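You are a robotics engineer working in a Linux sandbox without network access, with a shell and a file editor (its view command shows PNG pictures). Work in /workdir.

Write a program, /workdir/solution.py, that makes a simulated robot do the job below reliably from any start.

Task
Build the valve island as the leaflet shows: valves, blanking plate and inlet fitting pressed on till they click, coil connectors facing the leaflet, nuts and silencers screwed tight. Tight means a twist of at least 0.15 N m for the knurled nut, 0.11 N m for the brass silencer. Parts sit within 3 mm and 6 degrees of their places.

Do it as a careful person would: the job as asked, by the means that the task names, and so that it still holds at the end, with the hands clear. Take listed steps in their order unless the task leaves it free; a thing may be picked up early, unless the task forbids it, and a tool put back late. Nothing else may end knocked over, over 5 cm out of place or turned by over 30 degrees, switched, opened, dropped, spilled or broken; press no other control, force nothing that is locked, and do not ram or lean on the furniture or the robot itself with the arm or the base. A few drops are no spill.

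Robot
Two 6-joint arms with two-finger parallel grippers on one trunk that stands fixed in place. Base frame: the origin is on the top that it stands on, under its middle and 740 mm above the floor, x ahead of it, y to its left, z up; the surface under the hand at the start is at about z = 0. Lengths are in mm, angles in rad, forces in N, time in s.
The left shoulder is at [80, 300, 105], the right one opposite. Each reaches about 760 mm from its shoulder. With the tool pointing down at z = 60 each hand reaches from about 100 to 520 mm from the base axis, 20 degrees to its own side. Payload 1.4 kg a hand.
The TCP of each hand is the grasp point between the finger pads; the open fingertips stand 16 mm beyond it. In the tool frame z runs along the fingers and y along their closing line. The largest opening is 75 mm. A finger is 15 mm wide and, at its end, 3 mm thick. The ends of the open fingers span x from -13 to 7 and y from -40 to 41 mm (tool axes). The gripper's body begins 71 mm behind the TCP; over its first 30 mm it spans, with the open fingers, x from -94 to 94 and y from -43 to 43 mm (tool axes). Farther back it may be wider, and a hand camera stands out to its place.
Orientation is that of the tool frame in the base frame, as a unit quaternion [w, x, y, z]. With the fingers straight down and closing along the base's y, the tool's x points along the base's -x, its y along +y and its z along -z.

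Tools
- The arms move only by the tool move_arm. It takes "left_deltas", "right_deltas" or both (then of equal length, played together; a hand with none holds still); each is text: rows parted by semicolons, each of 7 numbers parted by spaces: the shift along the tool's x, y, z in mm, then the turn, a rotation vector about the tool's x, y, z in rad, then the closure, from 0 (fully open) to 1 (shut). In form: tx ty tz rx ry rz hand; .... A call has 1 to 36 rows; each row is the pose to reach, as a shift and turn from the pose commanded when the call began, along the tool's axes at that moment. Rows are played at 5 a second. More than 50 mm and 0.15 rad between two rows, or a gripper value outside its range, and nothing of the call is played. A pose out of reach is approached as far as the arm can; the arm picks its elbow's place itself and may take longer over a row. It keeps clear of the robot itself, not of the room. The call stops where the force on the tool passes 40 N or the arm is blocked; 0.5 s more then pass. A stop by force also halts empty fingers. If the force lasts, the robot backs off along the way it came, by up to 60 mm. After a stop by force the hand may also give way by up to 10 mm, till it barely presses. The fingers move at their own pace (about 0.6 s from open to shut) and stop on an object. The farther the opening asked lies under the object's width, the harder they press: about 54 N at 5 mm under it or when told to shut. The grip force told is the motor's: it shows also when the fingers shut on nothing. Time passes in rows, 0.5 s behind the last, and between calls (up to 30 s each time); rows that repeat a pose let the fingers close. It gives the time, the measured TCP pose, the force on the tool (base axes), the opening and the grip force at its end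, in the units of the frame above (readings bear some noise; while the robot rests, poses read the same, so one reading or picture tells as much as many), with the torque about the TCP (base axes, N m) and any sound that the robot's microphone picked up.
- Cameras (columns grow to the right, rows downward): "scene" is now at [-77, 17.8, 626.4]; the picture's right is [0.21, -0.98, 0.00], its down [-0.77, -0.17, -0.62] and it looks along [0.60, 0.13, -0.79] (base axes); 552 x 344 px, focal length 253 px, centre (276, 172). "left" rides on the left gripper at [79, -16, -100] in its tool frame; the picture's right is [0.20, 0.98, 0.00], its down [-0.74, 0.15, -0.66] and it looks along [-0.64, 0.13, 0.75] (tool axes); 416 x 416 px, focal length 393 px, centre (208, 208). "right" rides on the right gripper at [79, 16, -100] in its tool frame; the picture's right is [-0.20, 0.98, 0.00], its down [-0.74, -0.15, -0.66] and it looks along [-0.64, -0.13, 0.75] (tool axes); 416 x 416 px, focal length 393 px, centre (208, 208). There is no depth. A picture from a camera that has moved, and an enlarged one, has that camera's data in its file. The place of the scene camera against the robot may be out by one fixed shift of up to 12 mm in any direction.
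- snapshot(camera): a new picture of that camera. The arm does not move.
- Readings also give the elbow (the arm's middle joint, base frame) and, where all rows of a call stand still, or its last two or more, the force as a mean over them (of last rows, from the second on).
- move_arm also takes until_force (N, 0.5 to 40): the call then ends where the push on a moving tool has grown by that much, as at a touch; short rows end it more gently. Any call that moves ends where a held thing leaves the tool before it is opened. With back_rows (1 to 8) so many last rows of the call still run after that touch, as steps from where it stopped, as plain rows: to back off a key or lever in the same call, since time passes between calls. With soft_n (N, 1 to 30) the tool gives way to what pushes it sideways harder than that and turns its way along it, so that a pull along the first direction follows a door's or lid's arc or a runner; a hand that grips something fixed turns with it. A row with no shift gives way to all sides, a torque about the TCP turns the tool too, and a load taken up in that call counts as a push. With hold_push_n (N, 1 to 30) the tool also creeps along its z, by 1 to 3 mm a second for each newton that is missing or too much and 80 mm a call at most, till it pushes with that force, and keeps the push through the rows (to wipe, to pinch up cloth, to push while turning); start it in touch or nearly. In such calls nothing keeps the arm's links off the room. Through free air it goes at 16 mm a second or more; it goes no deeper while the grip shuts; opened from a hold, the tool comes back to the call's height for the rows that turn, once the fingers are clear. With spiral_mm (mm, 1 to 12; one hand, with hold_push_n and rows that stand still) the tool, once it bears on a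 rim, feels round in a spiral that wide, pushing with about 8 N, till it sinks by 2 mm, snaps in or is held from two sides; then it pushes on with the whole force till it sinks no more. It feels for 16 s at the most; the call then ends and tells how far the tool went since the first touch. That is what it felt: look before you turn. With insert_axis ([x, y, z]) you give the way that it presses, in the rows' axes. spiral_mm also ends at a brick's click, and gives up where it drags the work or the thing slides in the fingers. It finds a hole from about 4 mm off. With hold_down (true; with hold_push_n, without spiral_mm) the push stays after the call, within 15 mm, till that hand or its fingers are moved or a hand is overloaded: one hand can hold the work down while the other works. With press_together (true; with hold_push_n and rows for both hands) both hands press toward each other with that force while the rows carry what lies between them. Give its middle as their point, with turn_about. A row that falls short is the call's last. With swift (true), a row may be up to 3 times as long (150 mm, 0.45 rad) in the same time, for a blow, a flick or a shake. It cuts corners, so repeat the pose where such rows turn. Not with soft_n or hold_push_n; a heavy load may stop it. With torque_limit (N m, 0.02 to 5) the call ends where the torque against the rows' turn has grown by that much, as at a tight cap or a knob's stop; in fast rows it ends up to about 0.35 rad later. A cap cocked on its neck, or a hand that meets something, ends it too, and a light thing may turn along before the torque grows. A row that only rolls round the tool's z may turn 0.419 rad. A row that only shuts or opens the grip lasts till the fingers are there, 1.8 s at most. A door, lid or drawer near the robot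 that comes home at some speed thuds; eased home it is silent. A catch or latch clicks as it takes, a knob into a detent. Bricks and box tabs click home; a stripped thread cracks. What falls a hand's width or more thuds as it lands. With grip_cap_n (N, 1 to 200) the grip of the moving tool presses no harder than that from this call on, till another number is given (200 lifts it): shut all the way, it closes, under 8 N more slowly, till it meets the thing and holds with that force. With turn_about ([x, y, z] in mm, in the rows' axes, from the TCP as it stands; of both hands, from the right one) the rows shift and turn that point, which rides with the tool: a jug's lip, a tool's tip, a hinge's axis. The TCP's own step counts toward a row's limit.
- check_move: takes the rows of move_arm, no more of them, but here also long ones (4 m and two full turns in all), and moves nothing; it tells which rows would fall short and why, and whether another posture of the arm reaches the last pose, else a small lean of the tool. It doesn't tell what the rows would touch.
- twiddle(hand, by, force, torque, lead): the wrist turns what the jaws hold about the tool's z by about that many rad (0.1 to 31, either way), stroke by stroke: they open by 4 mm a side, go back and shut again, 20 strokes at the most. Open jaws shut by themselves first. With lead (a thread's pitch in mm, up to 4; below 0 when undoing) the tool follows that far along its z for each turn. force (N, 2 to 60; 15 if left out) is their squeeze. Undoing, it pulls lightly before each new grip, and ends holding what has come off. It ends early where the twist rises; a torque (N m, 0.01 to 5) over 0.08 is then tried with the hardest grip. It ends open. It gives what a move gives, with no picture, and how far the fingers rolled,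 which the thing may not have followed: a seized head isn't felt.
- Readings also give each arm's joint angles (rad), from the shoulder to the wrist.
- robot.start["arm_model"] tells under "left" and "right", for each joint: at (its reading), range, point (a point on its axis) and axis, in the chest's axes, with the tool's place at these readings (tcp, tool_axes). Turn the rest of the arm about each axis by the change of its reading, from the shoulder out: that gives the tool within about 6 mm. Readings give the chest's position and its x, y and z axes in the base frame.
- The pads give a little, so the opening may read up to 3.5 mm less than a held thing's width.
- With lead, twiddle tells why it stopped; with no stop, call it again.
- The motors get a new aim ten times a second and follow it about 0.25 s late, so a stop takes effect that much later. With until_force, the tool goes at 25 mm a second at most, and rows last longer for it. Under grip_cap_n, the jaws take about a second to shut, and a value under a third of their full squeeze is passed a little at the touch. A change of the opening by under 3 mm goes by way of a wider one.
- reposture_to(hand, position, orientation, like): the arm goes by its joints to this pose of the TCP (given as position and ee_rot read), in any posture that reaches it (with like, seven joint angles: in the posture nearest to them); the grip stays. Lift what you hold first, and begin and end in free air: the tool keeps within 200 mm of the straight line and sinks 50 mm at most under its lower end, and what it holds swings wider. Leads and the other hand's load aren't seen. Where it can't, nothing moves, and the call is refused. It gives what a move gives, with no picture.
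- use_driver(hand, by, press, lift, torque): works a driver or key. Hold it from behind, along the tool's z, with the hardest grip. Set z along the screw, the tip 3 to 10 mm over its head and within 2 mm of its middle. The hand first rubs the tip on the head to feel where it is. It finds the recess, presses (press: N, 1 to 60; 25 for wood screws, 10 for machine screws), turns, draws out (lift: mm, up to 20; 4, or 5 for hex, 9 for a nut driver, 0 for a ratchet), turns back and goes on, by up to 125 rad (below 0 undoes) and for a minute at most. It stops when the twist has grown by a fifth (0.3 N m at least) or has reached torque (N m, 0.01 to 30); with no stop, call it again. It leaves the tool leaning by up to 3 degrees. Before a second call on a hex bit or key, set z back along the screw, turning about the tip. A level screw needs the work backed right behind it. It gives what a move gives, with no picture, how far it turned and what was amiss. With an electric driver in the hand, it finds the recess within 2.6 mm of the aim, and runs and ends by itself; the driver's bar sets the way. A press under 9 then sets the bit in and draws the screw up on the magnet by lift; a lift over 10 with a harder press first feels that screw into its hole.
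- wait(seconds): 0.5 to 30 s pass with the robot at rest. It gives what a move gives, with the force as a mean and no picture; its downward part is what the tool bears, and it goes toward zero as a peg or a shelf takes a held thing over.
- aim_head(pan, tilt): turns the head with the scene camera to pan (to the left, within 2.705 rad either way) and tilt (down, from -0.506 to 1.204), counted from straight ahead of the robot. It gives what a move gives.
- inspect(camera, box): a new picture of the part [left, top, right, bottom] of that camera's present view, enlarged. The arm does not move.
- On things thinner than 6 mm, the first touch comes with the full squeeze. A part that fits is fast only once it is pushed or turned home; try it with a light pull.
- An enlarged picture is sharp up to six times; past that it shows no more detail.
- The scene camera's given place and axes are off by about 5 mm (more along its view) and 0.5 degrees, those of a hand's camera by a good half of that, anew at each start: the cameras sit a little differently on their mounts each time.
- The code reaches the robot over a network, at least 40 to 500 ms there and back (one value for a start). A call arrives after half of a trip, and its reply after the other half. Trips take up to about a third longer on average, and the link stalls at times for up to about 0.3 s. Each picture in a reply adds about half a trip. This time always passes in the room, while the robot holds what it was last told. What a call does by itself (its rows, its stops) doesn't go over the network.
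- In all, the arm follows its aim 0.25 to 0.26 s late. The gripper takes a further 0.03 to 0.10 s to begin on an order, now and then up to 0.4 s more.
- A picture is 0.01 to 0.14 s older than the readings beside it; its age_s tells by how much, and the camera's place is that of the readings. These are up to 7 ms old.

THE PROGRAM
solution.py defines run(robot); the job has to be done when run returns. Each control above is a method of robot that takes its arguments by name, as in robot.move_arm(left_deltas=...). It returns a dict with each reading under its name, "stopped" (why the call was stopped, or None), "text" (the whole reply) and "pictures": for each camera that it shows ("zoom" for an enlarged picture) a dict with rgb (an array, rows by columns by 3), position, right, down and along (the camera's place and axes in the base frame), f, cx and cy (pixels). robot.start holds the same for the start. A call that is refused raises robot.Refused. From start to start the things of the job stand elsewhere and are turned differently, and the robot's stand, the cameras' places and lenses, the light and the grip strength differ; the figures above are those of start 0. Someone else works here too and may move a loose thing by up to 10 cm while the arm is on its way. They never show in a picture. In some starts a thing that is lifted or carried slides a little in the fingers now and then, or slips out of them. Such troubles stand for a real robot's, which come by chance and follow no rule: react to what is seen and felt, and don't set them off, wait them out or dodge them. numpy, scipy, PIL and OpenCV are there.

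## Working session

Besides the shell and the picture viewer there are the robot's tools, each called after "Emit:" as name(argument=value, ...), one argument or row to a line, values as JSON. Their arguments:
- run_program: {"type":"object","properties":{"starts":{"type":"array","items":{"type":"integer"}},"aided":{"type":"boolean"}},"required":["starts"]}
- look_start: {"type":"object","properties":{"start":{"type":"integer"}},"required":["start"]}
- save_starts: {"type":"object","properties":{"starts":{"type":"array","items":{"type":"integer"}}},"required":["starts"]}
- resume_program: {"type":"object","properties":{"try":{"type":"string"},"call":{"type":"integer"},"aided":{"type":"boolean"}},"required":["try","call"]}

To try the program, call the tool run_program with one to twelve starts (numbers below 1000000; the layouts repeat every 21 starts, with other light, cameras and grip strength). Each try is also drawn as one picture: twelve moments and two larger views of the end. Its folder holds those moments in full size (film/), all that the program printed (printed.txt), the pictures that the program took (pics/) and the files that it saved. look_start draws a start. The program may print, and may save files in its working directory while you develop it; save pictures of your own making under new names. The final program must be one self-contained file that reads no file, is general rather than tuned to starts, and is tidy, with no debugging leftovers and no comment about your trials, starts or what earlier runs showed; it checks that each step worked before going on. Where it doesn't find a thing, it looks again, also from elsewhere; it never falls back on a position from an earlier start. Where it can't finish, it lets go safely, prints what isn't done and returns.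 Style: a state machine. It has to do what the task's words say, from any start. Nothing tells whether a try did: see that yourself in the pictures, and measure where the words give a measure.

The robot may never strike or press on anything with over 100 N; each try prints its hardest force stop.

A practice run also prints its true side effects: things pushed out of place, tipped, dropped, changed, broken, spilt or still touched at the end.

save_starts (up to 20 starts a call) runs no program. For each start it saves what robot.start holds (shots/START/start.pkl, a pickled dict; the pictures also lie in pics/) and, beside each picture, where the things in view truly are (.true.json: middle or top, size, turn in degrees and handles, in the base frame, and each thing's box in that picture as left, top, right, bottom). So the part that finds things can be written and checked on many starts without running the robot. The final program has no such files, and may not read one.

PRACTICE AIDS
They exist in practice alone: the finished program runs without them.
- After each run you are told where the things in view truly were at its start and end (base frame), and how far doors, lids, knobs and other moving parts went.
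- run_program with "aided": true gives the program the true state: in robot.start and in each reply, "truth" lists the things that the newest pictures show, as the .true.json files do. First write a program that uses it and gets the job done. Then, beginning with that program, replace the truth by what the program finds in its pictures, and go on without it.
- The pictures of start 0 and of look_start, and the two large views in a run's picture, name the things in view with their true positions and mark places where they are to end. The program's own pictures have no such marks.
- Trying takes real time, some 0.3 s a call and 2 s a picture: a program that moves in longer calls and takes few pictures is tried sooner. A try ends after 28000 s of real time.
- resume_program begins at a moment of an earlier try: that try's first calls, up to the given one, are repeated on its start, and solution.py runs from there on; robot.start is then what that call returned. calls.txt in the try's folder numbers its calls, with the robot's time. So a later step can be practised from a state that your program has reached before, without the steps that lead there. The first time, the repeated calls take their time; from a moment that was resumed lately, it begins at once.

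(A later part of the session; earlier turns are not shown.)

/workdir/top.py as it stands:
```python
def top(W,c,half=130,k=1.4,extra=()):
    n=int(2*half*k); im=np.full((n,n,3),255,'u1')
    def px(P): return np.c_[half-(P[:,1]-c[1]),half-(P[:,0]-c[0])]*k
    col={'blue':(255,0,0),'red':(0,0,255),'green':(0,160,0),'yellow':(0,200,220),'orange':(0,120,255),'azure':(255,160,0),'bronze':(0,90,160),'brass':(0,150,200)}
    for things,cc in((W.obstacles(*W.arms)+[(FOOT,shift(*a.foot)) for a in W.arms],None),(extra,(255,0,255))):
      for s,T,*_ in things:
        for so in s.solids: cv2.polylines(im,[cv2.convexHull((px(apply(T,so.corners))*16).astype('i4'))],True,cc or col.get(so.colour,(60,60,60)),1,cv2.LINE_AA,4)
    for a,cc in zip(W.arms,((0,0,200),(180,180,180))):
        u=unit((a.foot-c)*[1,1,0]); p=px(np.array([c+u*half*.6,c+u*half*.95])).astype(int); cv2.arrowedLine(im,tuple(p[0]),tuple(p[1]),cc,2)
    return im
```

```bash
cd /workdir && ls src && wc -l src/* && cat dry.py
```

```text
a_geom.py
b_shapes.py
c_parts.py
d_fit.py
e_arm.py
f_see.py
g_parts.py
h_world.py
i_plan.py
j_skills.py
k_job.py
   114 src/a_geom.py
   151 src/b_shapes.py
    97 src/c_parts.py
   207 src/d_fit.py
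   366 src/e_arm.py
   124 src/f_see.py
   207 src/g_parts.py
   132 src/h_world.py
   366 src/i_plan.py
   201 src/j_skills.py
   488 src/k_job.py
  2453 total
"""decision logic over the layouts with the skills stubbed out"""
from t14 import *
exec(open('top.py').read())
def checkpoint(*a): pass
def trace(*a):
    if a[0]=='TROUBLE': OUT.append('!!'+str(a[1])); J.patience-=60; cv2.imwrite('tmp/stuck%d.png'%S,label(top(J.world,J.part.middle,220,.8),'%d %s %d'%(S,J.part.kind,norm(J.part.middle-J.world.arms[0].foot))))
def put(A,q): A.told=A.commanded=inv(A.bias)@A.tool_pose(q)
Arm.permits=lambda *a,**k:True
def travel(w,goal):
    r=plan_route(w.arm,goal,w.world.obstacles(w.arm)); put(w.arm,goal)
Worker.travel=travel; Worker.move=lambda w,p:put(w.arm,p[-1])
class Dry(Job):
    def calibrate(j): j.arm.calibrated=True; OUT.append('CAL'); return State.CHOOSE
    def examine(j):
        W,p=j.world,j.part; arm=min(W.arms,key=lambda a:abs(norm(p.middle-a.foot)-380)-150*(a is j.arm))
        if not j.employ(arm): return State.CALIBRATE
        j.worker.travel(plan_view(W,arm,p.middle,part=p)); p.checked=True; return State.CHOOSE
    def fetch(j):
        m,p,A=j.move,j.part,j.arm; T=m.source@m.grip; g=A.self_gap(A.postures(T)[0],j.world.arms)
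        OUT.append(p.kind[:3]+'%s%d%s%s%s'%('' if A is j.world.arms[0] else 'O',round(-math.asin(T[2,0])/DEG),'w' if m.width>40 else '','(%.0f)'%m.play if m.play<3.5 else '','<%d>'%g if g<20 else '')+('' if m.final else '>'))
        A.width=m.width+10; j.worker.approach(T,max(T[2,3],apply(p.T,p.shape.corners)[:,2].max())+22-T[2,3])
        j.world.loose.remove(p); A.load=Part(p.kind,inv(m.grip),1,1); put(A,A.above(T,[25])[0])
        return State.PUSH if j.pushed else State.INSERT if m.final else State.SET_DOWN
    def set_down(j):
        j.worker.approach(j.move.target@j.move.grip,14); j.arm.load=None; j.worker.rise(60)
        j.part.T=j.move.target; j.part.spaced=True; j.world.loose.append(j.part); return State.EXAMINE
    def insert(j):
        s=j.slot; j.worker.approach(j.move.target@j.move.grip,s.meets_at-s.rests_at+12); j.arm.load=None; j.worker.rise(40)
        if s.thread:
            r=plan_strokes(j.arm,apply(j.world.M@s.seat,(s.thread.grip_height+s.rests_at)*UP),s.rests_at,HOLDS[s.kind][0][2]+13,j.world.obstacles(j.arm,*[x for x in j.world.slots if x.seat[0,3]==s.seat[0,3]]))
            if len(r)<17: OUT.append('[%d]'%(len(r)*7.5-7.5))
        s.filled=s.fast=s.done=True; return State.CHOOSE
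    def push(j):
        A,p=j.arm,j.pushed; d=plan_push(A,p,j.world.obstacles(p,A),*((j.move.width,[(A.load.shape,A.load.T)]) if A.load else ()))
        OUT.append('PUSH:%s@%d/t%d/%d%s'%(p.kind[:3],norm(p.middle-A.foot),math.acos(-d.tool[2,2])/DEG+.5,norm(d.step),'r'*int(d.riding)))
        A.width=A.width if A.load else 0; j.worker.approach(d.tool,50)
        p.T=shift(*d.step)@p.T; put(A,A.above(shift(*d.step)@d.tool,[70])[0]); return State.SET_DOWN if A.load else State.CHOOSE
    def search(j): OUT.append('SEARCH'); return None
    def recover(j): j.arm.load=None; return State.CHOOSE
    def finish(j): return None
for S in map(int,sys.argv[1:]):
    W=make(S); OUT=[]; t0=time.time(); J=Dry.__new__(Dry); J.world=W; J.worker=Worker(W.arms[0],W); J.robot=type('R',(),{'Refused':KeyError})
    J.slot=J.part=J.move=J.pushed=None; J.most_done,J.patience=0,PATIENCE; W.arms[0].calibrated=True
    for A in W.arms:
        q=A.q; A.errors=ERROR_USUAL.copy(); A.errors[3]=float(os.environ.get('J4',-2))*DEG; A.bias=A.reading_bias(A.errors); put(A,q)
    for p in W.loose: p.checked=p.spaced=False
    J.run(State.CHOOSE)
    print(S,'%.0fs'%(time.time()-t0),'done',J.most_done,'moves',len(OUT),' '.join(o for o in OUT if os.environ.get('ALL') or not re.fullmatch(r'[a-z]{3}-?\d+>?',o)),flush=True)
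```

```bash
cd /workdir && cat src/a_*.py src/b_*.py
```

```text
"""Builds the valve island that the leaflet shows.

Lengths are in mm, angles in rad, poses are 4 x 4 matrices. The job is a state machine (class Job, at the
end of the file); above it stand the shapes, the vision, the arms and the planning that it uses.
"""
import collections
import enum
import functools
import itertools
import math
import re

import cv2
import numpy as np

cv2.setNumThreads(1)

# ----------------------------------------------------------------------------------------------------------
# Poses
# ----------------------------------------------------------------------------------------------------------

DEG = math.pi / 180
UP = np.array([0.0, 0.0, 1.0])


def spin(axis, a):
    """The rotation about x, y or z (axis 0, 1 or 2) by an angle, or one for each of many angles."""
    i, j = (axis + 1) % 3, (axis + 2) % 3
    R = np.zeros(np.shape(a) + (3, 3))
    R[..., axis, axis] = 1
    R[..., i, i] = R[..., j, j] = np.cos(a)
    R[..., j, i] = np.sin(a)
    R[..., i, j] = -R[..., j, i]
    return R


rx, ry, rz = (functools.partial(spin, axis) for axis in range(3))


def rot(vector):
    return cv2.Rodrigues(np.asarray(vector, float))[0]


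def rotvec(T):
    """Rotation vector of a pose or rotation matrix, exact for small angles too."""
    R = T[:3, :3]
    axis = np.array([R[2, 1] - R[1, 2], R[0, 2] - R[2, 0], R[1, 0] - R[0, 1]]) / 2
    sine, cosine = norm(axis), (np.trace(R) - 1) / 2
    if cosine < -0.9:
        return cv2.Rodrigues(np.ascontiguousarray(R))[0].ravel()
    return axis * (math.atan2(sine, cosine) / sine) if sine > 1e-12 else axis


def pose(R=np.eye(3), p=(0, 0, 0)):
    T = np.zeros(R.shape[:-2] + (4, 4))
    T[..., :3, :3], T[..., :3, 3], T[..., 3, 3] = R, p, 1
    return T


def shift(x=0.0, y=0.0, z=0.0):
    return pose(p=(x, y, z))


def inv(T):
    return pose(T[:3, :3].T, -T[:3, :3].T @ T[:3, 3])


def apply(T, points):
    return np.asarray(points, float) @ T[:3, :3].T + T[:3, 3]


def norm(v):
    return np.sqrt(np.sum(np.square(v), axis=-1))


def unit(v):
    return v / np.maximum(norm(v), 1e-12)[..., None]


def wrap(a):
    return (a + math.pi) % (2 * math.pi) - math.pi


def yaw_of(T):
    return math.atan2(T[1, 0], T[0, 0])


def nudge(T, d):
    """T shifted by d[:3] and turned about its own origin by d[3:], both in the outer frame's axes."""
    return pose(rot(d[3:]) @ T[:3, :3], T[:3, 3] + d[:3])


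def offset(T, origin):
    """The d for which nudge(origin, d) is T."""
    return np.r_[T[:3, 3] - origin[:3, 3], rotvec(T[:3, :3] @ origin[:3, :3].T)]


def apart(A, B, lever=50.0):
    """How far one pose or many lie from the pose B, a turn counting by what it does at the end of a lever."""
    turned = 3 - np.sum(A[..., :3, :3] * B[:3, :3], (-1, -2))
    return np.sqrt(norm(A[..., :3, 3] - B[:3, 3]) ** 2 + lever ** 2 * np.abs(turned))


def spun_like(T, model):
    """T turned about its own z till its x lies as near as it can to that of the model."""
    return T @ pose(rz(yaw_of(inv(T) @ model)))


def align(a, b):
    """The least rotation that takes the unit vector a to b."""
    axis = np.cross(a, b)
    return rot(unit(axis) * math.atan2(norm(axis), a @ b))


# ----------------------------------------------------------------------------------------------------------
# Shapes
# ----------------------------------------------------------------------------------------------------------

class Solid:
    """A convex body between two rings of corners. A smooth one shows its side edges only as an outline."""

    def __init__(self, low, high, colour=None, smooth=False, fillet=0.0):
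        low, high = np.asarray(low, float), np.asarray(high, float)
        n = len(low)
        self.corners, self.colour, self.smooth, self.fillet = np.vstack([low, high]), colour, smooth, fillet
        self.centre = self.corners.mean(0)
        self.radius = norm(self.corners - self.centre).max()
        self.faces = [[i, (i + 1) % n, n + (i + 1) % n, n + i] for i in range(n)]
        self.faces += [list(range(n)), list(range(n, 2 * n))]
        planes = []
        for face in self.faces:
            ring = self.corners[face]
            normal = unit(np.cross(ring - ring[0], np.roll(ring, -1, 0) - ring[0]).sum(0))
            normal = normal * np.sign(normal @ (ring.mean(0) - self.centre))
            planes.append([*normal, (ring @ normal).max()])
        self.planes = np.array(planes)
        edges = [(i, (i + 1) % n, i, n, 0) for i in range(n)]
        edges += [(n + i, n + (i + 1) % n, i, n + 1, 0) for i in range(n)]
        edges += [(i, n + i, i, (i - 1) % n, int(smooth)) for i in range(n)]
        self.edges = np.array(edges)

    def moved(self, T):
        return Solid(*np.split(apply(T, self.corners), 2), self.colour, self.smooth, self.fillet)

    def facing(self, eye):
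        return self.planes[:, :3] @ eye > self.planes[:, 3]

    def seen_edges(self, eye):
        """For each edge in sight: its two ends, and the shift to where its rounding makes it appear."""
        front = self.facing(eye)
        a, b = front[self.edges[:, 2]], front[self.edges[:, 3]]
        seen = np.where(self.edges[:, 4], a ^ b, a | b)
        ends, normals = self.corners[self.edges[seen, :2]], self.planes[self.edges[seen, 2:4], :3].sum(1)
        outward = np.cross(ends[:, 1] - ends[:, 0], ends[:, 0] - eye)
        outward = np.where((a ^ b)[seen, None], outward * np.sign(np.sum(outward * normals, 1))[:, None], normals)
        return np.concatenate([ends, (self.fillet * (unit(outward) - normals))[:, None]], 1)

    def hides(self, points, eye, grow):
        """Which points this body, grown on all sides, hides from the eye."""
        hidden = np.zeros(len(points), bool)
        rays = points - eye
        near = norm(np.cross(unit(rays), self.centre - eye)) < self.radius + 2 * max(grow, 0)
        if near.any():
            room = self.planes[:, 3] + grow - self.planes[:, :3] @ eye
            pace = rays[near] @ self.planes[:, :3].T
            t = room / np.where(np.abs(pace) < 1e-9, 1e-9, pace)
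            enter = np.where(pace <= -1e-9, t, 0).max(1)
            hidden[near] = enter < np.where(pace > -1e-9, t, 1).min(1).clip(None, 1)
        return hidden


def rectangle(x0, x1, y0, y1, z):
    return np.array([[x0, y0, z], [x1, y0, z], [x1, y1, z], [x0, y1, z]], float)


def circle(r, z, x=0.0, y=0.0, n=24, phase=0.0):
    a = phase + np.arange(n) * 2 * math.pi / n
    r = r / math.cos(math.pi / n) ** (0.7 if n > 6 else 1)
    return np.c_[x + r * np.cos(a), y + r * np.sin(a), np.full(n, float(z))]


def box(x0, x1, y0, y1, z0, z1, colour=None, fillet=0.0):
    return Solid(rectangle(x0, x1, y0, y1, z0), rectangle(x0, x1, y0, y1, z1), colour, fillet=fillet)


def drum(r, z0, z1, colour=None, x=0.0, y=0.0, top=None, n=24):
    return Solid(circle(r, z0, x, y, n), circle(top or r, z1, x, y, n), colour, smooth=True)


def hexagon(flats, z0, z1, colour):
    return Solid(*(circle(flats / 2, z, n=6, phase=math.pi / 2) for z in (z0, z1)), colour)


class Shape:
    """Solids, with flat marks on them: rings that run counter-clockwise as seen from outside, and a colour."""

    def __init__(self, solids, marks=()):
        self.solids, self.marks = list(solids), list(marks)
        self.corners = np.vstack([s.corners for s in self.solids])
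        self.low, self.high = self.corners.min(0), self.corners.max(0)
        self.centre = (self.low + self.high) / 2
        self.radius = norm(self.corners - self.centre).max()
        self.mark_normals = [np.cross(r[1] - r[0], r[2] - r[1]) for r, _ in self.marks]
        self.planes = np.vstack([s.planes for s in self.solids])
        self.first_planes = np.cumsum([0] + [len(s.planes) for s in self.solids[:-1]])
        self.stack_axis = np.ptp([s.centre for s in self.solids], axis=0).argmax()

    def rim(self):
        """Points all along the edges."""
        spacing = 3 + self.radius / 20
        points = np.vstack([np.linspace(a, b, int(norm(b - a) / spacing) + 2)
                            for s in self.solids for a, b in s.corners[s.edges[:, :2]]])
        points = np.vstack([self.corners, points])
        return points[np.unique(np.round(points / 2.5), axis=0, return_index=True)[1]]

    def distance(self, points):
        """A lower bound of each point's distance; below zero inside."""
        return np.maximum.reduceat(self.planes[:, :3] @ points.T - self.planes[:, 3:], self.first_planes).min(0)

    def seen_marks(self, eye):
        return [m for m, normal in zip(self.marks, self.mark_normals) if normal @ (eye - m[0][0]) > 0]

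    def seen_edges(self, eye):
        rings = [np.stack([ring, np.roll(ring, -1, 0), 0 * ring], 1) for ring, _ in self.seen_marks(eye)]
        return np.concatenate([s.seen_edges(eye) for s in self.solids] + rings)

    def hides(self, points, eye, grow):
        hidden = np.zeros(len(points), bool)
        if (norm(np.cross(unit(points - eye), self.centre - eye)) < self.radius + 2 * max(grow, 0)).any():
            for solid in self.solids:
                hidden |= solid.hides(points, eye, grow)
        return hidden


class Outline:
    """Lines through rows of points that are in sight from anywhere; it is fitted like a shape."""

    def __init__(self, lines):
        self.edges = np.array([(a, b, 0 * a) for line in np.array(lines, float) for a, b in zip(line, line[1:])])

    def seen_edges(self, eye):
        return self.edges

    def hides(self, points, eye, grow):
        return np.zeros(len(points), bool)


def gap(things, others, most=30.0):
    """The least distance between two lists of (shape, pose), as far as it is under most."""
    for (a, A, *_), (b, B, *_) in itertools.product(things, others):
        between = A[:3, :3] @ a.centre + A[:3, 3] - B[:3, :3] @ b.centre - B[:3, 3]
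        if between @ between < (a.radius + b.radius + most) ** 2:
            D = inv(B) @ A
            for shape, points in ((b, apply(D, a.rim)), (a, (b.rim - D[:3, 3]) @ D[:3, :3])):
                points = points[((points > shape.low - max(most, 0)) & (points < shape.high + max(most, 0))).all(1)]
                if len(points):
                    most = min(most, shape.distance(points).min())
    return most


def lowest(things):
    return min((shape.corners @ T[2, :3]).min() + T[2, 3] for shape, T in things)
```

```bash
cd /workdir && cat src/c_*.py src/e_*.py
```

```text
# ----------------------------------------------------------------------------------------------------------
# The things of the job. A part's frame lies in the middle of its underside.
# ----------------------------------------------------------------------------------------------------------

DECK = 40.0
STATIONS = -115.0 + 46.0 * np.arange(5)
EXHAUSTS, INLET = (-165.0, 165.0), 118.0
STEM_Y, COIL_HOLE_Y = 19.1, -6.0
VALVE_COLOURS = ("blue", "red", "green", "yellow")


def manifold_shape():
    """Its x runs along it and its y toward the leaflet."""
    solids, marks = [box(-185, 185, -38, 38, 6, DECK, "steel")], []
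    for x in STATIONS:
        marks.append((rectangle(x - 12.5, x + 12.5, -34, 34, DECK + 0.3), "black"))
        marks += [(circle(2.5, DECK + 0.3, x, y, 12), "steel") for y in (-9, 0, 9)]
        solids += [drum(r, DECK + 5, DECK + 7.2, "steel", x, y, r - 1.25, 12) for y, r in ((-20, 4), (20, 2.75))]
    for x in (*EXHAUSTS, INLET):
        marks += [(circle(5.25, DECK, x), "black"), (rectangle(x - 14, x + 14, -31.5, -22.5, DECK), "white")]
    return Shape(solids, marks)


def valve_shape(colour):
    return Shape([box(-12.9, 12.9, -35, 35, 0.4, 28, colour, 0.6), box(-12.9, 12.9, -34.5, 1.8, 28, 34, colour, 0.6),
                  drum(4.35, 28, 55.8, "chrome", y=STEM_Y, n=16), drum(3.85, 55.8, 64.2, "chrome", y=STEM_Y, n=16),
                  drum(3.85, 64.2, 66, "chrome", y=STEM_Y, top=3, n=16)],
                 [(rectangle(-11, 11, -31.1, -22.8, 34.1), "white"), (circle(2.85, 34.3, 0, -8, 12), "black")])


MANIFOLD = manifold_shape()
SHAPES = {colour: valve_shape(colour) for colour in VALVE_COLOURS}
SHAPES["plate"] = Shape([box(-12.9, 12.9, -35, 35, 0.4, 16, "grey", 0.6)],
                        [(rectangle(-11, 11, -31.1, -22.8, 16.1), "white")])
SHAPES["coil"] = Shape([box(-12, 12, -22, 10, 0, 28, "black", 1), box(-8.5, 8.5, 10, 22, 4, 24, "orange", 1.5)],
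                       [(circle(4.8, 28, 0, COIL_HOLE_Y), "black")])
SHAPES["nut"] = Shape([drum(8, 0, 4, "steel"), drum(11.2, 4, 15.6, "steel")], [(circle(5.2, 16), "black")])
SHAPES["silencer"] = Shape([drum(4.5, 0, 9.5, "brass"), hexagon(18.2, 9.5, 17.2, "brass"),
                            drum(8.45, 17.2, 40.9, "bronze", top=8), drum(8, 40.9, 43, "bronze", top=6.5)])
SHAPES["fitting"] = Shape([drum(4.8, 1.5, 14.6, "chrome"), hexagon(17.5, 14.6, 20.7, "chrome"),
                           drum(8.83, 20.7, 36.5, "azure"), drum(8.3, 36.9, 39.7, "azure")],
                          [(circle(3.9, 40), "black")])
MAIN_COLOUR = {"plate": "grey", "coil": "black", "nut": "steel", "silencer": "bronze", "fitting": "azure",
               **{colour: colour for colour in VALVE_COLOURS}}
COUNTS = {kind: {"coil": 4, "nut": 4, "silencer": 2}.get(kind, 1) for kind in SHAPES}
ROUND = ("nut", "silencer", "fitting")

MANIFOLD_BASE, OUTLETS = Shape([box(-208, 208, -32, 32, 0, 9, "black")]), Shape([box(-135, 89, -53, -38, 12, 32, "blue")])
RACK = Shape([box(-73, 73, -15, 15, 0, 26, "steel")], [(circle(5.75, 26, x), "black") for x in (-44, 0, 44)])
SHEET, SHEET_SLOPE = Shape([box(-210, 210, 0, 298, -1, 0)]), 60 * DEG
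EASEL = Shape([Solid(*([(x, y, z), (x, 195, z), (x, 195, 266), (x, 148, 266)] for x in (-210, 210)), colour)
               for y, z, colour in ((-2, 0, "white"), (20, 39, "any"))])
POLE = Shape([drum(50, 0, 12, n=12), box(-33, 33, -33, 33, 12, 75),
              Solid(circle(20, 0, n=8), circle(18, 560, -150, n=8))])


@functools.lru_cache(maxsize=None)
def rest_poses(kind):
    """The ways in which a part can lie on the table with its middle over the origin; upright comes first."""
    ups = [(0, 0, 1), (1, 0, 0), (0, 0.51, -0.86) if kind in VALVE_COLOURS else (0, 1e-6, -1)]
    ups += [] if kind in ROUND else [(-1, 0, 0), (0, 1, 0), (0, -1, 0)]
    shape, turns = SHAPES[kind], [align(unit(np.array(up, float)), UP) for up in ups]
    return [pose(R, np.r_[-(R @ shape.centre)[:2], 0 if R[2, 2] == 1 else -lowest([(shape, pose(R))])]) for R in turns]


def finger_shape(width):
    """The fingers at this opening, in the tool's frame; the two tips come first."""
    def ring(side, z, inner, outer):
        return [(x, side * (width / 2 + y), z) for x, y in (*inner, *outer)]

    tips, roots = [], []
    for side in (-1, 1):
        end = ring(side, 16, [(-4, -0.1), (7, -0.1)], [(5, 3.6), (-4, 3.6)])
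        pad = ring(side, -11, [(-30.8, 0.5), (7, 0.5)], [(7, 7.7), (-22, 7.7)])
        root = ring(side, -60, [(-75, 0.5), (7, 0.5)], [(7, 26), (-65, 26)])
        tips.append(Solid(end, pad))
        roots.append(Solid(pad, root))
    return Shape(tips + roots)


def fingertip_outline(width):
    """The fingertips against the background, as the hand's camera sees them."""
    corners = [(7, 7.3, -11), (5.5, 3.3, 15.6), (5.5, 2, 16.4), (6.3, 0, 15.8), (-4, -0.1, 16), (-30.8, 0.5, -11)]
    return Outline([[(x, side * (width / 2 + y), z) for x, y, z in corners] for side in (-1, 1)])


GRIPPER = Shape([box(-99, 8, -43, 43, -92, -58), drum(32, -200, -92, x=-44, n=8)])
CAMERAS = {side: Shape([box(-13, 13, -14, 14, -15, 15).moved(pose(ry(-40 * DEG), (90, y, -115))),
                        Solid(rectangle(-17, -13, -12, 12, -136), rectangle(78, 88, y - 10, y + 10, -112))])
           for side, y in (("left", -18), ("right", 18))}
FOOT = Shape([box(-36, 36, -100, 100, 0, 8), drum(40, 8, 60, n=12), drum(58, 60, 140, n=12)])
LINKS = [Shape([box(-36, 36, -38, 38, -36, 264)]),
         Shape([box(-98, 45, -50, 50, -45, 90), box(-92, -28, -33, 33, 90, 278)]),
         Shape([box(-72, 34, -42, 42, -34, 108)])]


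# ----------------------------------------------------------------------------------------------------------
# The arms
# ----------------------------------------------------------------------------------------------------------

UPPER_ARM, FOREARM, FOREARM_BEND, WRIST_LINK = 264.0, math.hypot(245, 60), math.atan2(60, 245), 74.0
SHOULDER_OUT, SHOULDER_UP = 20.0, 105.0
WRIST_TO_TCP = np.array([44.0, 0.0, 166.3])
PAD, TIP = np.array([-2.0, 0.0, 8.0]), np.array([1.0, 0.0, 16.0])
FULL_OPENING = 75.0

# What separates the true arm from its motors: six joint offsets, a shift and a tilt of its foot against the head
# camera's view, and the sag of the three pitch joints. The robot's readings are set to be right in one posture.
ERROR_USUAL = np.r_[0, 0, 0, -2 * DEG, np.zeros(10)]
ERROR_SPREAD = np.r_[np.array([1, 1, 1, 3.5, 2, 3]) * DEG, 9, 9, 5, np.array([0.4, 0.4, 0.4, 0.4, 0.5]) * DEG]
TRUE_POSTURE = np.array([0.0, 0.44, 1.33, 1.38, 0.0, 0.0])

# The joints are springs (N mm per rad) with friction: they stop short of their aim, and a pulse must pass a floor.
STIFFNESS = np.array([80, 80, 80, 40, 10, 10]) * 1000.0
FRICTION_LAG = np.array([0.38, 0.16, 0.88, 0.68, 0.72, 0.74]) * DEG
PULSE_FLOOR, PULSE_GAIN = np.array([1.35, 1.45, 1.4, 1.05, 1.05, 1.18]), np.array([1.6, 1.35, 1.45, 2.1, 2.2, 1.9])


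class Trouble(Exception):
    """A step did not work; the state machine decides what to do about it."""


def quaternion_matrix(q):
    q = np.asarray(q, float)
    return rot(unit(q[1:]) * 2 * math.atan2(norm(q[1:]), q[0]))


def matrix_quaternion(T):
    v = rotvec(T)
    return [math.cos(norm(v) / 2), *map(float, unit(v) * math.sin(norm(v) / 2))]


class Arm:
    """One arm. Its joints q are: azimuth, shoulder, elbow, wrist pitch, wrist swing and roll, alike on both sides."""

    def __init__(self, robot, side):
        self.robot, self.side = robot, side
        self.sign = -1 if side == "left" else 1
        self.foot = np.r_[robot.start["arm_model"][side]["point"][0][:2], 0.0]
        ranges = np.array(robot.start["arm_model"][side]["range"])[[0, 1, 3, 4, 5, 6]]
        ranges[0], ranges[4] = np.sort(self.sign * ranges[0]), ranges[4] - math.pi / 2
        ranges[2, 0] = FOREARM_BEND + 4 * DEG
        self.low, self.high = ranges.T
        self.errors, self.bias, self.stand = ERROR_USUAL, self.reading_bias(ERROR_USUAL), self.foot_error(ERROR_USUAL)
        self.sightings, self.mount_support = [], 0.5
        self.opening, self.clicks = FULL_OPENING, []
        self.table, self.load, self.calibrated = None, None, False
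        self.note(robot.start)
        self.commanded, self.first_azimuth = self.told, self.q[0]
        self.mount = self.told_mount = inv(self.told) @ Picture(robot.start["pictures"][side]).camera

    # Kinematics

    def link_poses(self, q):
        """The upper arm at the shoulder, the forearm at the elbow, the wrist and the tool, for one posture or many."""
        azimuth, shoulder, elbow, pitch, swing, roll = np.transpose(q)
        turn, hand = rz(azimuth), rx(swing) @ rz(roll)
        upper = pose(turn @ ry(shoulder), self.foot + turn @ [SHOULDER_OUT, 0, SHOULDER_UP])
        fore = upper @ pose(ry(elbow), (0, 0, UPPER_ARM))
        wrist = fore @ pose(ry(pitch), (-FOREARM * math.sin(FOREARM_BEND), 0, FOREARM * math.cos(FOREARM_BEND)))
        return upper, fore, wrist, wrist @ pose(hand, hand @ WRIST_TO_TCP + WRIST_LINK * UP)

    def tool_pose(self, q):
        return self.link_poses(q)[3]

    def joints_for(self, T):
        """The inverse of tool_pose, for one pose or many; where one is out of reach, the arm stretches toward it."""
        x, y, z = (T[..., :3, 3] - T[..., :3, :3] @ WRIST_TO_TCP - self.foot).T
        radius, rows = np.hypot(x, y), np.swapaxes(T.T, 0, 1)
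        ahead, aside = (x * rows[0] + y * rows[1]) / radius, (x * rows[1] - y * rows[0]) / radius
        pitch = np.arctan2(ahead[2], rows[2, 2]) % (2 * math.pi)
        out, up = radius - SHOULDER_OUT - WRIST_LINK * np.sin(pitch), z - SHOULDER_UP - WRIST_LINK * np.cos(pitch)
        cosine = (out * out + up * up - UPPER_ARM ** 2 - FOREARM ** 2) / (2 * UPPER_ARM * FOREARM)
        bend = np.arccos(np.clip(cosine, -1, 1))
        shoulder = np.arctan2(out, up) - np.arctan2(FOREARM * np.sin(bend), UPPER_ARM + FOREARM * np.cos(bend))
        elbow = bend + FOREARM_BEND
        return np.array([np.arctan2(y, x), shoulder, elbow, pitch - shoulder - elbow,
                         -np.arcsin(np.clip(aside[2], -1, 1)), np.arctan2(aside[0], aside[1])]).T

    @staticmethod
    def joint_errors(q, errors):
        levers = np.sin(np.cumsum(q[..., 1:4], -1) - [0, FOREARM_BEND, 0]) - [0, 1, 0]
        loads = levers @ np.array([[1, 0, 0], [0.5, 1, 0], [0.2, 0.4, 1]])
        return errors[:6] + (errors[11:] * loads) @ np.eye(3, 6, 1)

    def foot_error(self, errors):
        R = rx(errors[9]) @ ry(errors[10])
        return pose(R, self.foot + errors[6:9] - R @ self.foot)

    def reading_bias(self, errors):
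        """The shift from the tool's pose as the robot tells it to where the motors alone would put it."""
        q = TRUE_POSTURE
        return shift(*(self.tool_pose(q) - self.tool_pose(q + self.joint_errors(q, errors)))[:3, 3])

    def true_pose(self, q):
        return self.stand @ self.tool_pose(q + self.joint_errors(q, self.errors))

    def reckoned(self, q):
        """The joints as the robot reckons them; it is these that it keeps within their ranges and off itself."""
        return self.joints_for(inv(self.bias) @ self.tool_pose(q))

    def rooms(self, q):
        """How far each joint is from its ends; the elbow needs more room toward the straight arm."""
        both = np.array([q + self.joint_errors(q, self.errors), self.reckoned(q)])
        return np.minimum((both - self.low) / [1, 1, 4, 1, 1, 1], self.high - both).min(0)

    def postures(self, T):
        """The joints that truly bring the tool to one pose or many, and the least room that they have to their ends."""
        true = self.joints_for(inv(self.stand) @ T)
        q = true - self.joint_errors(true - self.errors[:6], self.errors)
        return q, self.rooms(q).min(-1)

    def solve(self, T, margin=DEG):
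        q, room = self.postures(T)
        if np.min(room) < margin:
            raise Trouble("a pose is out of reach")
        return q

    def above(self, T, heights):
        """Postures at these heights over the pose T; the tool leans away from the arm's foot where it has to."""
        across = np.cross(unit((T[:3, 3] - self.foot) * [1, 1, 0]), UP)
        leaning = np.array([nudge(T, np.r_[0, 0, 0, across * lean * DEG]) for lean in range(45)])
        options = (self.postures(shift(z=height) @ leaning) for height in heights)
        return [q[np.argmax(np.minimum(room, 2.5 * DEG))] for q, room in options]

    def shapes_at(self, poses, opening):
        hand = (finger_shape(round(opening)), GRIPPER, CAMERAS[self.side])
        return [(shape, poses[3]) for shape in hand] + list(zip(LINKS, poses))[::-1]

    def body(self, q, opening):
        """The shapes of the fingers, the gripper, the camera, the wrist, the forearm and the upper arm."""
        return self.shapes_at(self.stand @ np.array(self.link_poses(q + self.joint_errors(q, self.errors))), opening)

    def self_gap(self, q, others):
        """How far, as the robot reckons it, the hand keeps off the pole, the arm's own base and these other arms."""
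        body = self.shapes_at(self.link_poses(self.reckoned(q)), 40)
        robot = [(POLE, pose()), (FOOT, shift(*self.foot)), (FOOT, shift(*self.foot * [1, -1, 1])), body[5]]
        for other in others:
            robot += other.shapes_at(other.link_poses(other.reckoned(other.q)), other.width) * (other is not self)
        return gap(body[:4], robot, 45)

    def jacobian(self, q, point=(0, 0, 0)):
        """Shift of a point of the tool, and turn of the tool, for each joint."""
        at = shift(*point)
        here = self.true_pose(q) @ at
        return np.array([offset(T, here) for T in self.true_pose(q + 1e-5 * np.eye(6)) @ at]).T / 1e-5

    @property
    def q(self):
        return self.joints_for(self.bias @ self.told)

    @property
    def aim(self):
        return self.joints_for(self.bias @ self.commanded)

    @property
    def tool(self):
        return self.true_pose(self.q)

    def learn(self, tool, spread):
        """Takes in where the camera says that the tool truly is, and fits the arm's errors to all such sightings."""
        spread = spread + np.diag(np.array([0.8, 0.8, 0.8, 0.004, 0.004, 0.004]) ** 2)
        others = [s for s in self.sightings if apart(s[0], self.told, 200) > 30]
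        self.sightings = others[:4] + others[4:][-12:] + [(self.told, tool, np.linalg.inv(np.linalg.cholesky(spread)))]
        told, seen, whitening = zip(*self.sightings)

        def misses(scaled):
            errors = ERROR_USUAL + scaled * ERROR_SPREAD
            q = self.joints_for(self.reading_bias(errors) @ told)
            expected = self.foot_error(errors) @ self.tool_pose(q + self.joint_errors(q, errors))
            return np.array([white @ offset(a, b) for white, a, b in zip(whitening, seen, expected)])

        scaled = (self.errors - ERROR_USUAL) / ERROR_SPREAD
        for turn in range(3):
            miss = misses(scaled)
            trust = 1 / np.sqrt(1 + (norm(miss) / 6) ** 2) if turn else np.ones(len(miss))
            J = np.array([((misses(scaled + d) - miss) * trust[:, None]).ravel() / 1e-4
                          for d in 1e-4 * np.eye(len(scaled))]).T
            scaled = scaled - np.linalg.solve(J.T @ J + np.eye(len(scaled)),
                                              J.T @ (miss * trust[:, None]).ravel() + scaled)
        self.errors = ERROR_USUAL + scaled * ERROR_SPREAD
        self.bias, self.stand = self.reading_bias(self.errors), self.foot_error(self.errors)

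    # Readings and pictures

    def note(self, reply):
        self.told = pose(quaternion_matrix(reply[self.side + "_ee_rot"]), reply[self.side + "_position"])
        self.width, self.squeeze = reply[self.side + "_gripper_width"], reply[self.side + "_grasp_force"]
        self.force, self.moment = np.array(reply[self.side + "_ft_force"]), np.array(reply[self.side + "_moment"])
        self.text, self.stopped = reply["text"], reply["stopped"]
        self.listen(reply)

    def listen(self, reply):
        """Notes where the hand was when a catch was heard, and whether it took hold (snap) or let go (pop)."""
        sounds = " ".join(re.findall(r"heard:.*", reply["text"]))
        if "snap" in sounds or "pop" in sounds:
            self.clicks.append((apply(self.tool, PAD), "snap" in sounds, "pop" in sounds))

    def picture(self, points=None, margin=0.0):
        """A picture of the hand's camera, enlarged round these points of the base frame if any are given."""
        if points is None:
            reply = self.robot.snapshot(camera=self.side)
        else:
            whole = Picture(self.robot.start["pictures"][self.side], self.tool @ self.mount)
            reply = self.robot.inspect(camera=self.side, box=zoom_box(whole, points, margin))
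        picture = Picture(reply["pictures"][self.side if points is None else "zoom"])
        self.listen(reply)
        self.told = picture.camera @ inv(self.told_mount)
        picture.camera = self.tool @ self.mount
        return picture

    def covers(self, margin=1.0):
        """The fingers and their load, as things that hide edges from the hand's camera."""
        load = [(self.load.shape, self.tool @ self.load.T, margin)] if self.load else []
        return [(finger_shape(round(self.width, 1)), self.tool, margin)] + load

    def find_fingers(self):
        """Finds the camera's true place on the hand from the open fingertips."""
        tool, outline = self.tool, fingertip_outline(self.width)
        tips = apply(tool, [[0, side * self.width / 2, 6] for side in (-1, 1)])
        pictures, fits = [self.picture(tip, 18) for tip in tips], []
        for tip, picture in zip(tips, pictures):
            slid = apply(search(outline, tool, picture, tip, 11, grain=0.5) @ inv(tool), tip) - tip
            fits.append(fit_edges(outline, shift(*slid) @ tool, pictures, [4, 4, 4, 1e-5, 1e-5, 1e-5], reach=4, rounds=7))
        fit = max(fits, key=lambda f: f.support)
        trace("finger fit", [f.support for f in fits])
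        show("finger0", pictures[0], [(outline, fit.T)])
        show("finger1", pictures[1], [(outline, fit.T)])
        if fit.support > self.mount_support:
            self.mount, self.mount_support = inv(fit.T) @ tool @ self.mount, fit.support

    # Moving

    def anchor(self):
        """Makes the pose that the arm stands in the commanded one, so that the next rows start from a known pose."""
        T = self.commanded = self.tool_pose(np.clip(self.joints_for(self.told), self.low + DEG, self.high - DEG))
        try:
            self.note(self.robot.reposture_to(hand=self.side, position=T[:3, 3].tolist(),
                                              orientation=matrix_quaternion(T)))
        except self.robot.Refused:
            return False
        return True

    def rows(self, poses, openings):
        return "; ".join(" ".join(f"{v:.6f}" for v in (*D[:3, 3], *rotvec(D), 1 - opening / FULL_OPENING))
                         for D, opening in zip(inv(self.commanded) @ poses, openings))

    def in_steps(self, path, pace=1):
        """The poses to command for a row of postures, with as many put between as the length of a row asks for."""
        steps = [self.commanded]
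        for a, b in zip([self.aim, *path], path):
            n, excess = 0, 2.0
            while excess > 1:
                n = max(n + 1, int(n * excess))
                poses = self.tool_pose(self.reckoned(np.linspace(a, b, n + 1)).clip(self.low + 0.004, self.high - 0.004))
                moves = np.array([offset(B, A) for A, B in zip(poses, poses[1:])])
                excess = max(norm(moves[:, :3]).max() / 42, norm(moves[:, 3:]).max() / 0.13) / pace
            steps += list(poses[1:])
        return np.array(steps[1:])

    def play(self, path, opening=None, **options):
        """Commands a row of joint postures. False if the arm fell short."""
        steps = self.in_steps(path, 3 if options.get("swift") else 1)
        wanted = np.atleast_1d(self.opening if opening is None else opening).clip(0, FULL_OPENING)
        openings = np.r_[wanted, np.full(len(steps) - len(wanted), wanted[-1])]
        for i in range(0, len(steps), 36):
            rows = self.rows(steps[i:i + 36], openings[i:i + 36])
            self.note(self.robot.move_arm(**{self.side + "_deltas": rows}, **options))
            self.commanded, self.opening = steps[i:i + 36][-1], float(openings[i:i + 36][-1])
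            if self.stopped or "out of reach" in self.text:
                self.commanded = self.told
                if self.stopped:
                    raise Trouble(f"the {self.side} arm was stopped: {self.stopped}")
                self.anchor()
                return False
        return True

    def permits(self, path, last=36):
        """Whether the robot, which keeps the arm off itself, would play so many last rows of a path in full."""
        steps = self.in_steps(path, 2.5)
        if len(steps) > 36:
            steps = np.concatenate([steps[np.linspace(0, len(steps) - 11, 26).astype(int)], steps[-10:]])
        reply = self.robot.check_move(**{self.side + "_deltas": self.rows(steps, [self.opening] * len(steps))})
        short = re.search(r"fall short: row [\d, ]*?(\d+) \(", reply["text"])
        return not short or int(short[1]) <= len(steps) - last

    @staticmethod
    def lag(q, ways):
        """How far friction holds each joint back when it moves these ways; it grows with the weight on the joint."""
        upper, fore, hand = np.sin(np.cumsum(q[1:4]) - [0, FOREARM_BEND, 0])
        weight = np.abs([0, upper + 0.7 * fore + 0.15 * hand, 1, hand, 0, 0])
        return ways * (FRICTION_LAG + weight * ([0, 1.02, 0, 0.2, 0, 0] - ways * [0, 0.22, 0.1, 0.15, 0, 0]) * DEG)

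    def settle(self, T, point=(0, 0, 0), across=0.4, along=2.0, turn=1.0 * DEG):
        """Brings a point of the tool to where the pose T has it, within so much across and along the way it dips.

        Friction holds a joint against small commands, so it is tapped along by short pulses, and only as many
        joints as the remaining miss needs are moved.
        """
        def excess(d):
            return max(norm(d[:2]), abs(d[2]), norm(d[3:]))

        boost = np.ones(6)
        for _ in range(12):
            q = self.q
            J, measure = self.jacobian(q, point), np.eye(6)
            measure[:2, 2] = -J[:2, 1] / J[2, 1]
            measure /= np.array([across, across, along, turn, turn, turn])[:, None]
            J, miss = measure @ J, measure @ offset(T @ shift(*point), self.tool @ shift(*point))
            if excess(miss) < 1:
                return True
            for joints in ([3, 4], [0, 3], [0, 3, 4, 5], [0, 1, 3, 4, 5], [0, 1, 2, 3, 4, 5]):
                free = np.isin(range(6), joints)
                for _ in range(2):
                    A = J * free
                    step = np.linalg.solve(A.T @ A + np.eye(6) / (6 * DEG) ** 2, A.T @ miss)
                    free &= self.rooms(q + step + self.lag(q, np.sign(step))) > 0
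                if excess(miss - J @ step) < 0.75:
                    break
            step *= min(1.0, 2.5 * DEG / np.abs(step).max()) * (np.abs(step) > 0.03 * DEG)
            lag = self.lag(q, np.sign(step)) * boost
            rows = [lag * PULSE_FLOOR + PULSE_GAIN * step]
            if np.abs(step[:3]).max() > 0.6 * DEG:
                rows = [lag + step * share for share in (0.5, 1, 1)]
            if not step.any() or not self.play(q + [*rows, step]):
                return False
            short = (step - (self.q - q)) * np.sign(step) / (np.abs(step) + 0.1 * DEG)
            boost = (boost + 0.18 * short.clip(-1, 1)).clip(0.6, 1.7)
        return False

    def line(self, start, end, step):
        """Joint postures along the straight way between two true poses of the tool."""
        d = offset(end, start)
        n = int(max(norm(d[:3]) / step, norm(d[3:]) / 0.1)) + 1
        return self.solve(np.array([nudge(start, d * (i + 1) / n) for i in range(n)]), 0.0)

    def follow(self, path, opening=None, **options):
        """Plays a path with each joint sent ahead by what friction holds it back."""
        ways = np.clip(np.diff([self.q, *path], axis=0) / (0.4 * DEG), -1, 1)
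        ahead = [q + 0.9 * self.lag(q, way) for q, way in zip(path, ways)]
        return self.play(ahead + [ahead[-1], path[-1]], opening, **options)

    def dip(self, depth, point):
        """Lowers a point of the tool by the shoulder alone, which keeps it from drifting sideways; below zero it rises."""
        q, shoulder = self.q, np.eye(6)[1]
        angle = -depth / self.jacobian(q, point)[2, 1]
        lag, shares = self.lag(q, np.sign(angle) * shoulder), np.linspace(0, 1, int(abs(depth) / 2) + 2)[1:]
        self.play([q + lag + shoulder * angle * share for share in shares])

    def pushing(self, q, force, point):
        """The aim with which a point of the tool bears down with this force while the joints stand at q."""
        return q - self.jacobian(q, point)[2] * force / STIFFNESS

    def push(self, force, point):
        aim = self.pushing(self.q, force, point)
        self.play([*np.linspace(self.aim, aim, 4)[1:], aim])

    def grip(self, openings, force=200.0):
        """Moves the fingers through these openings while the joints rest where they are."""
        return self.play([self.q] * len(openings), openings, grip_cap_n=force)
```

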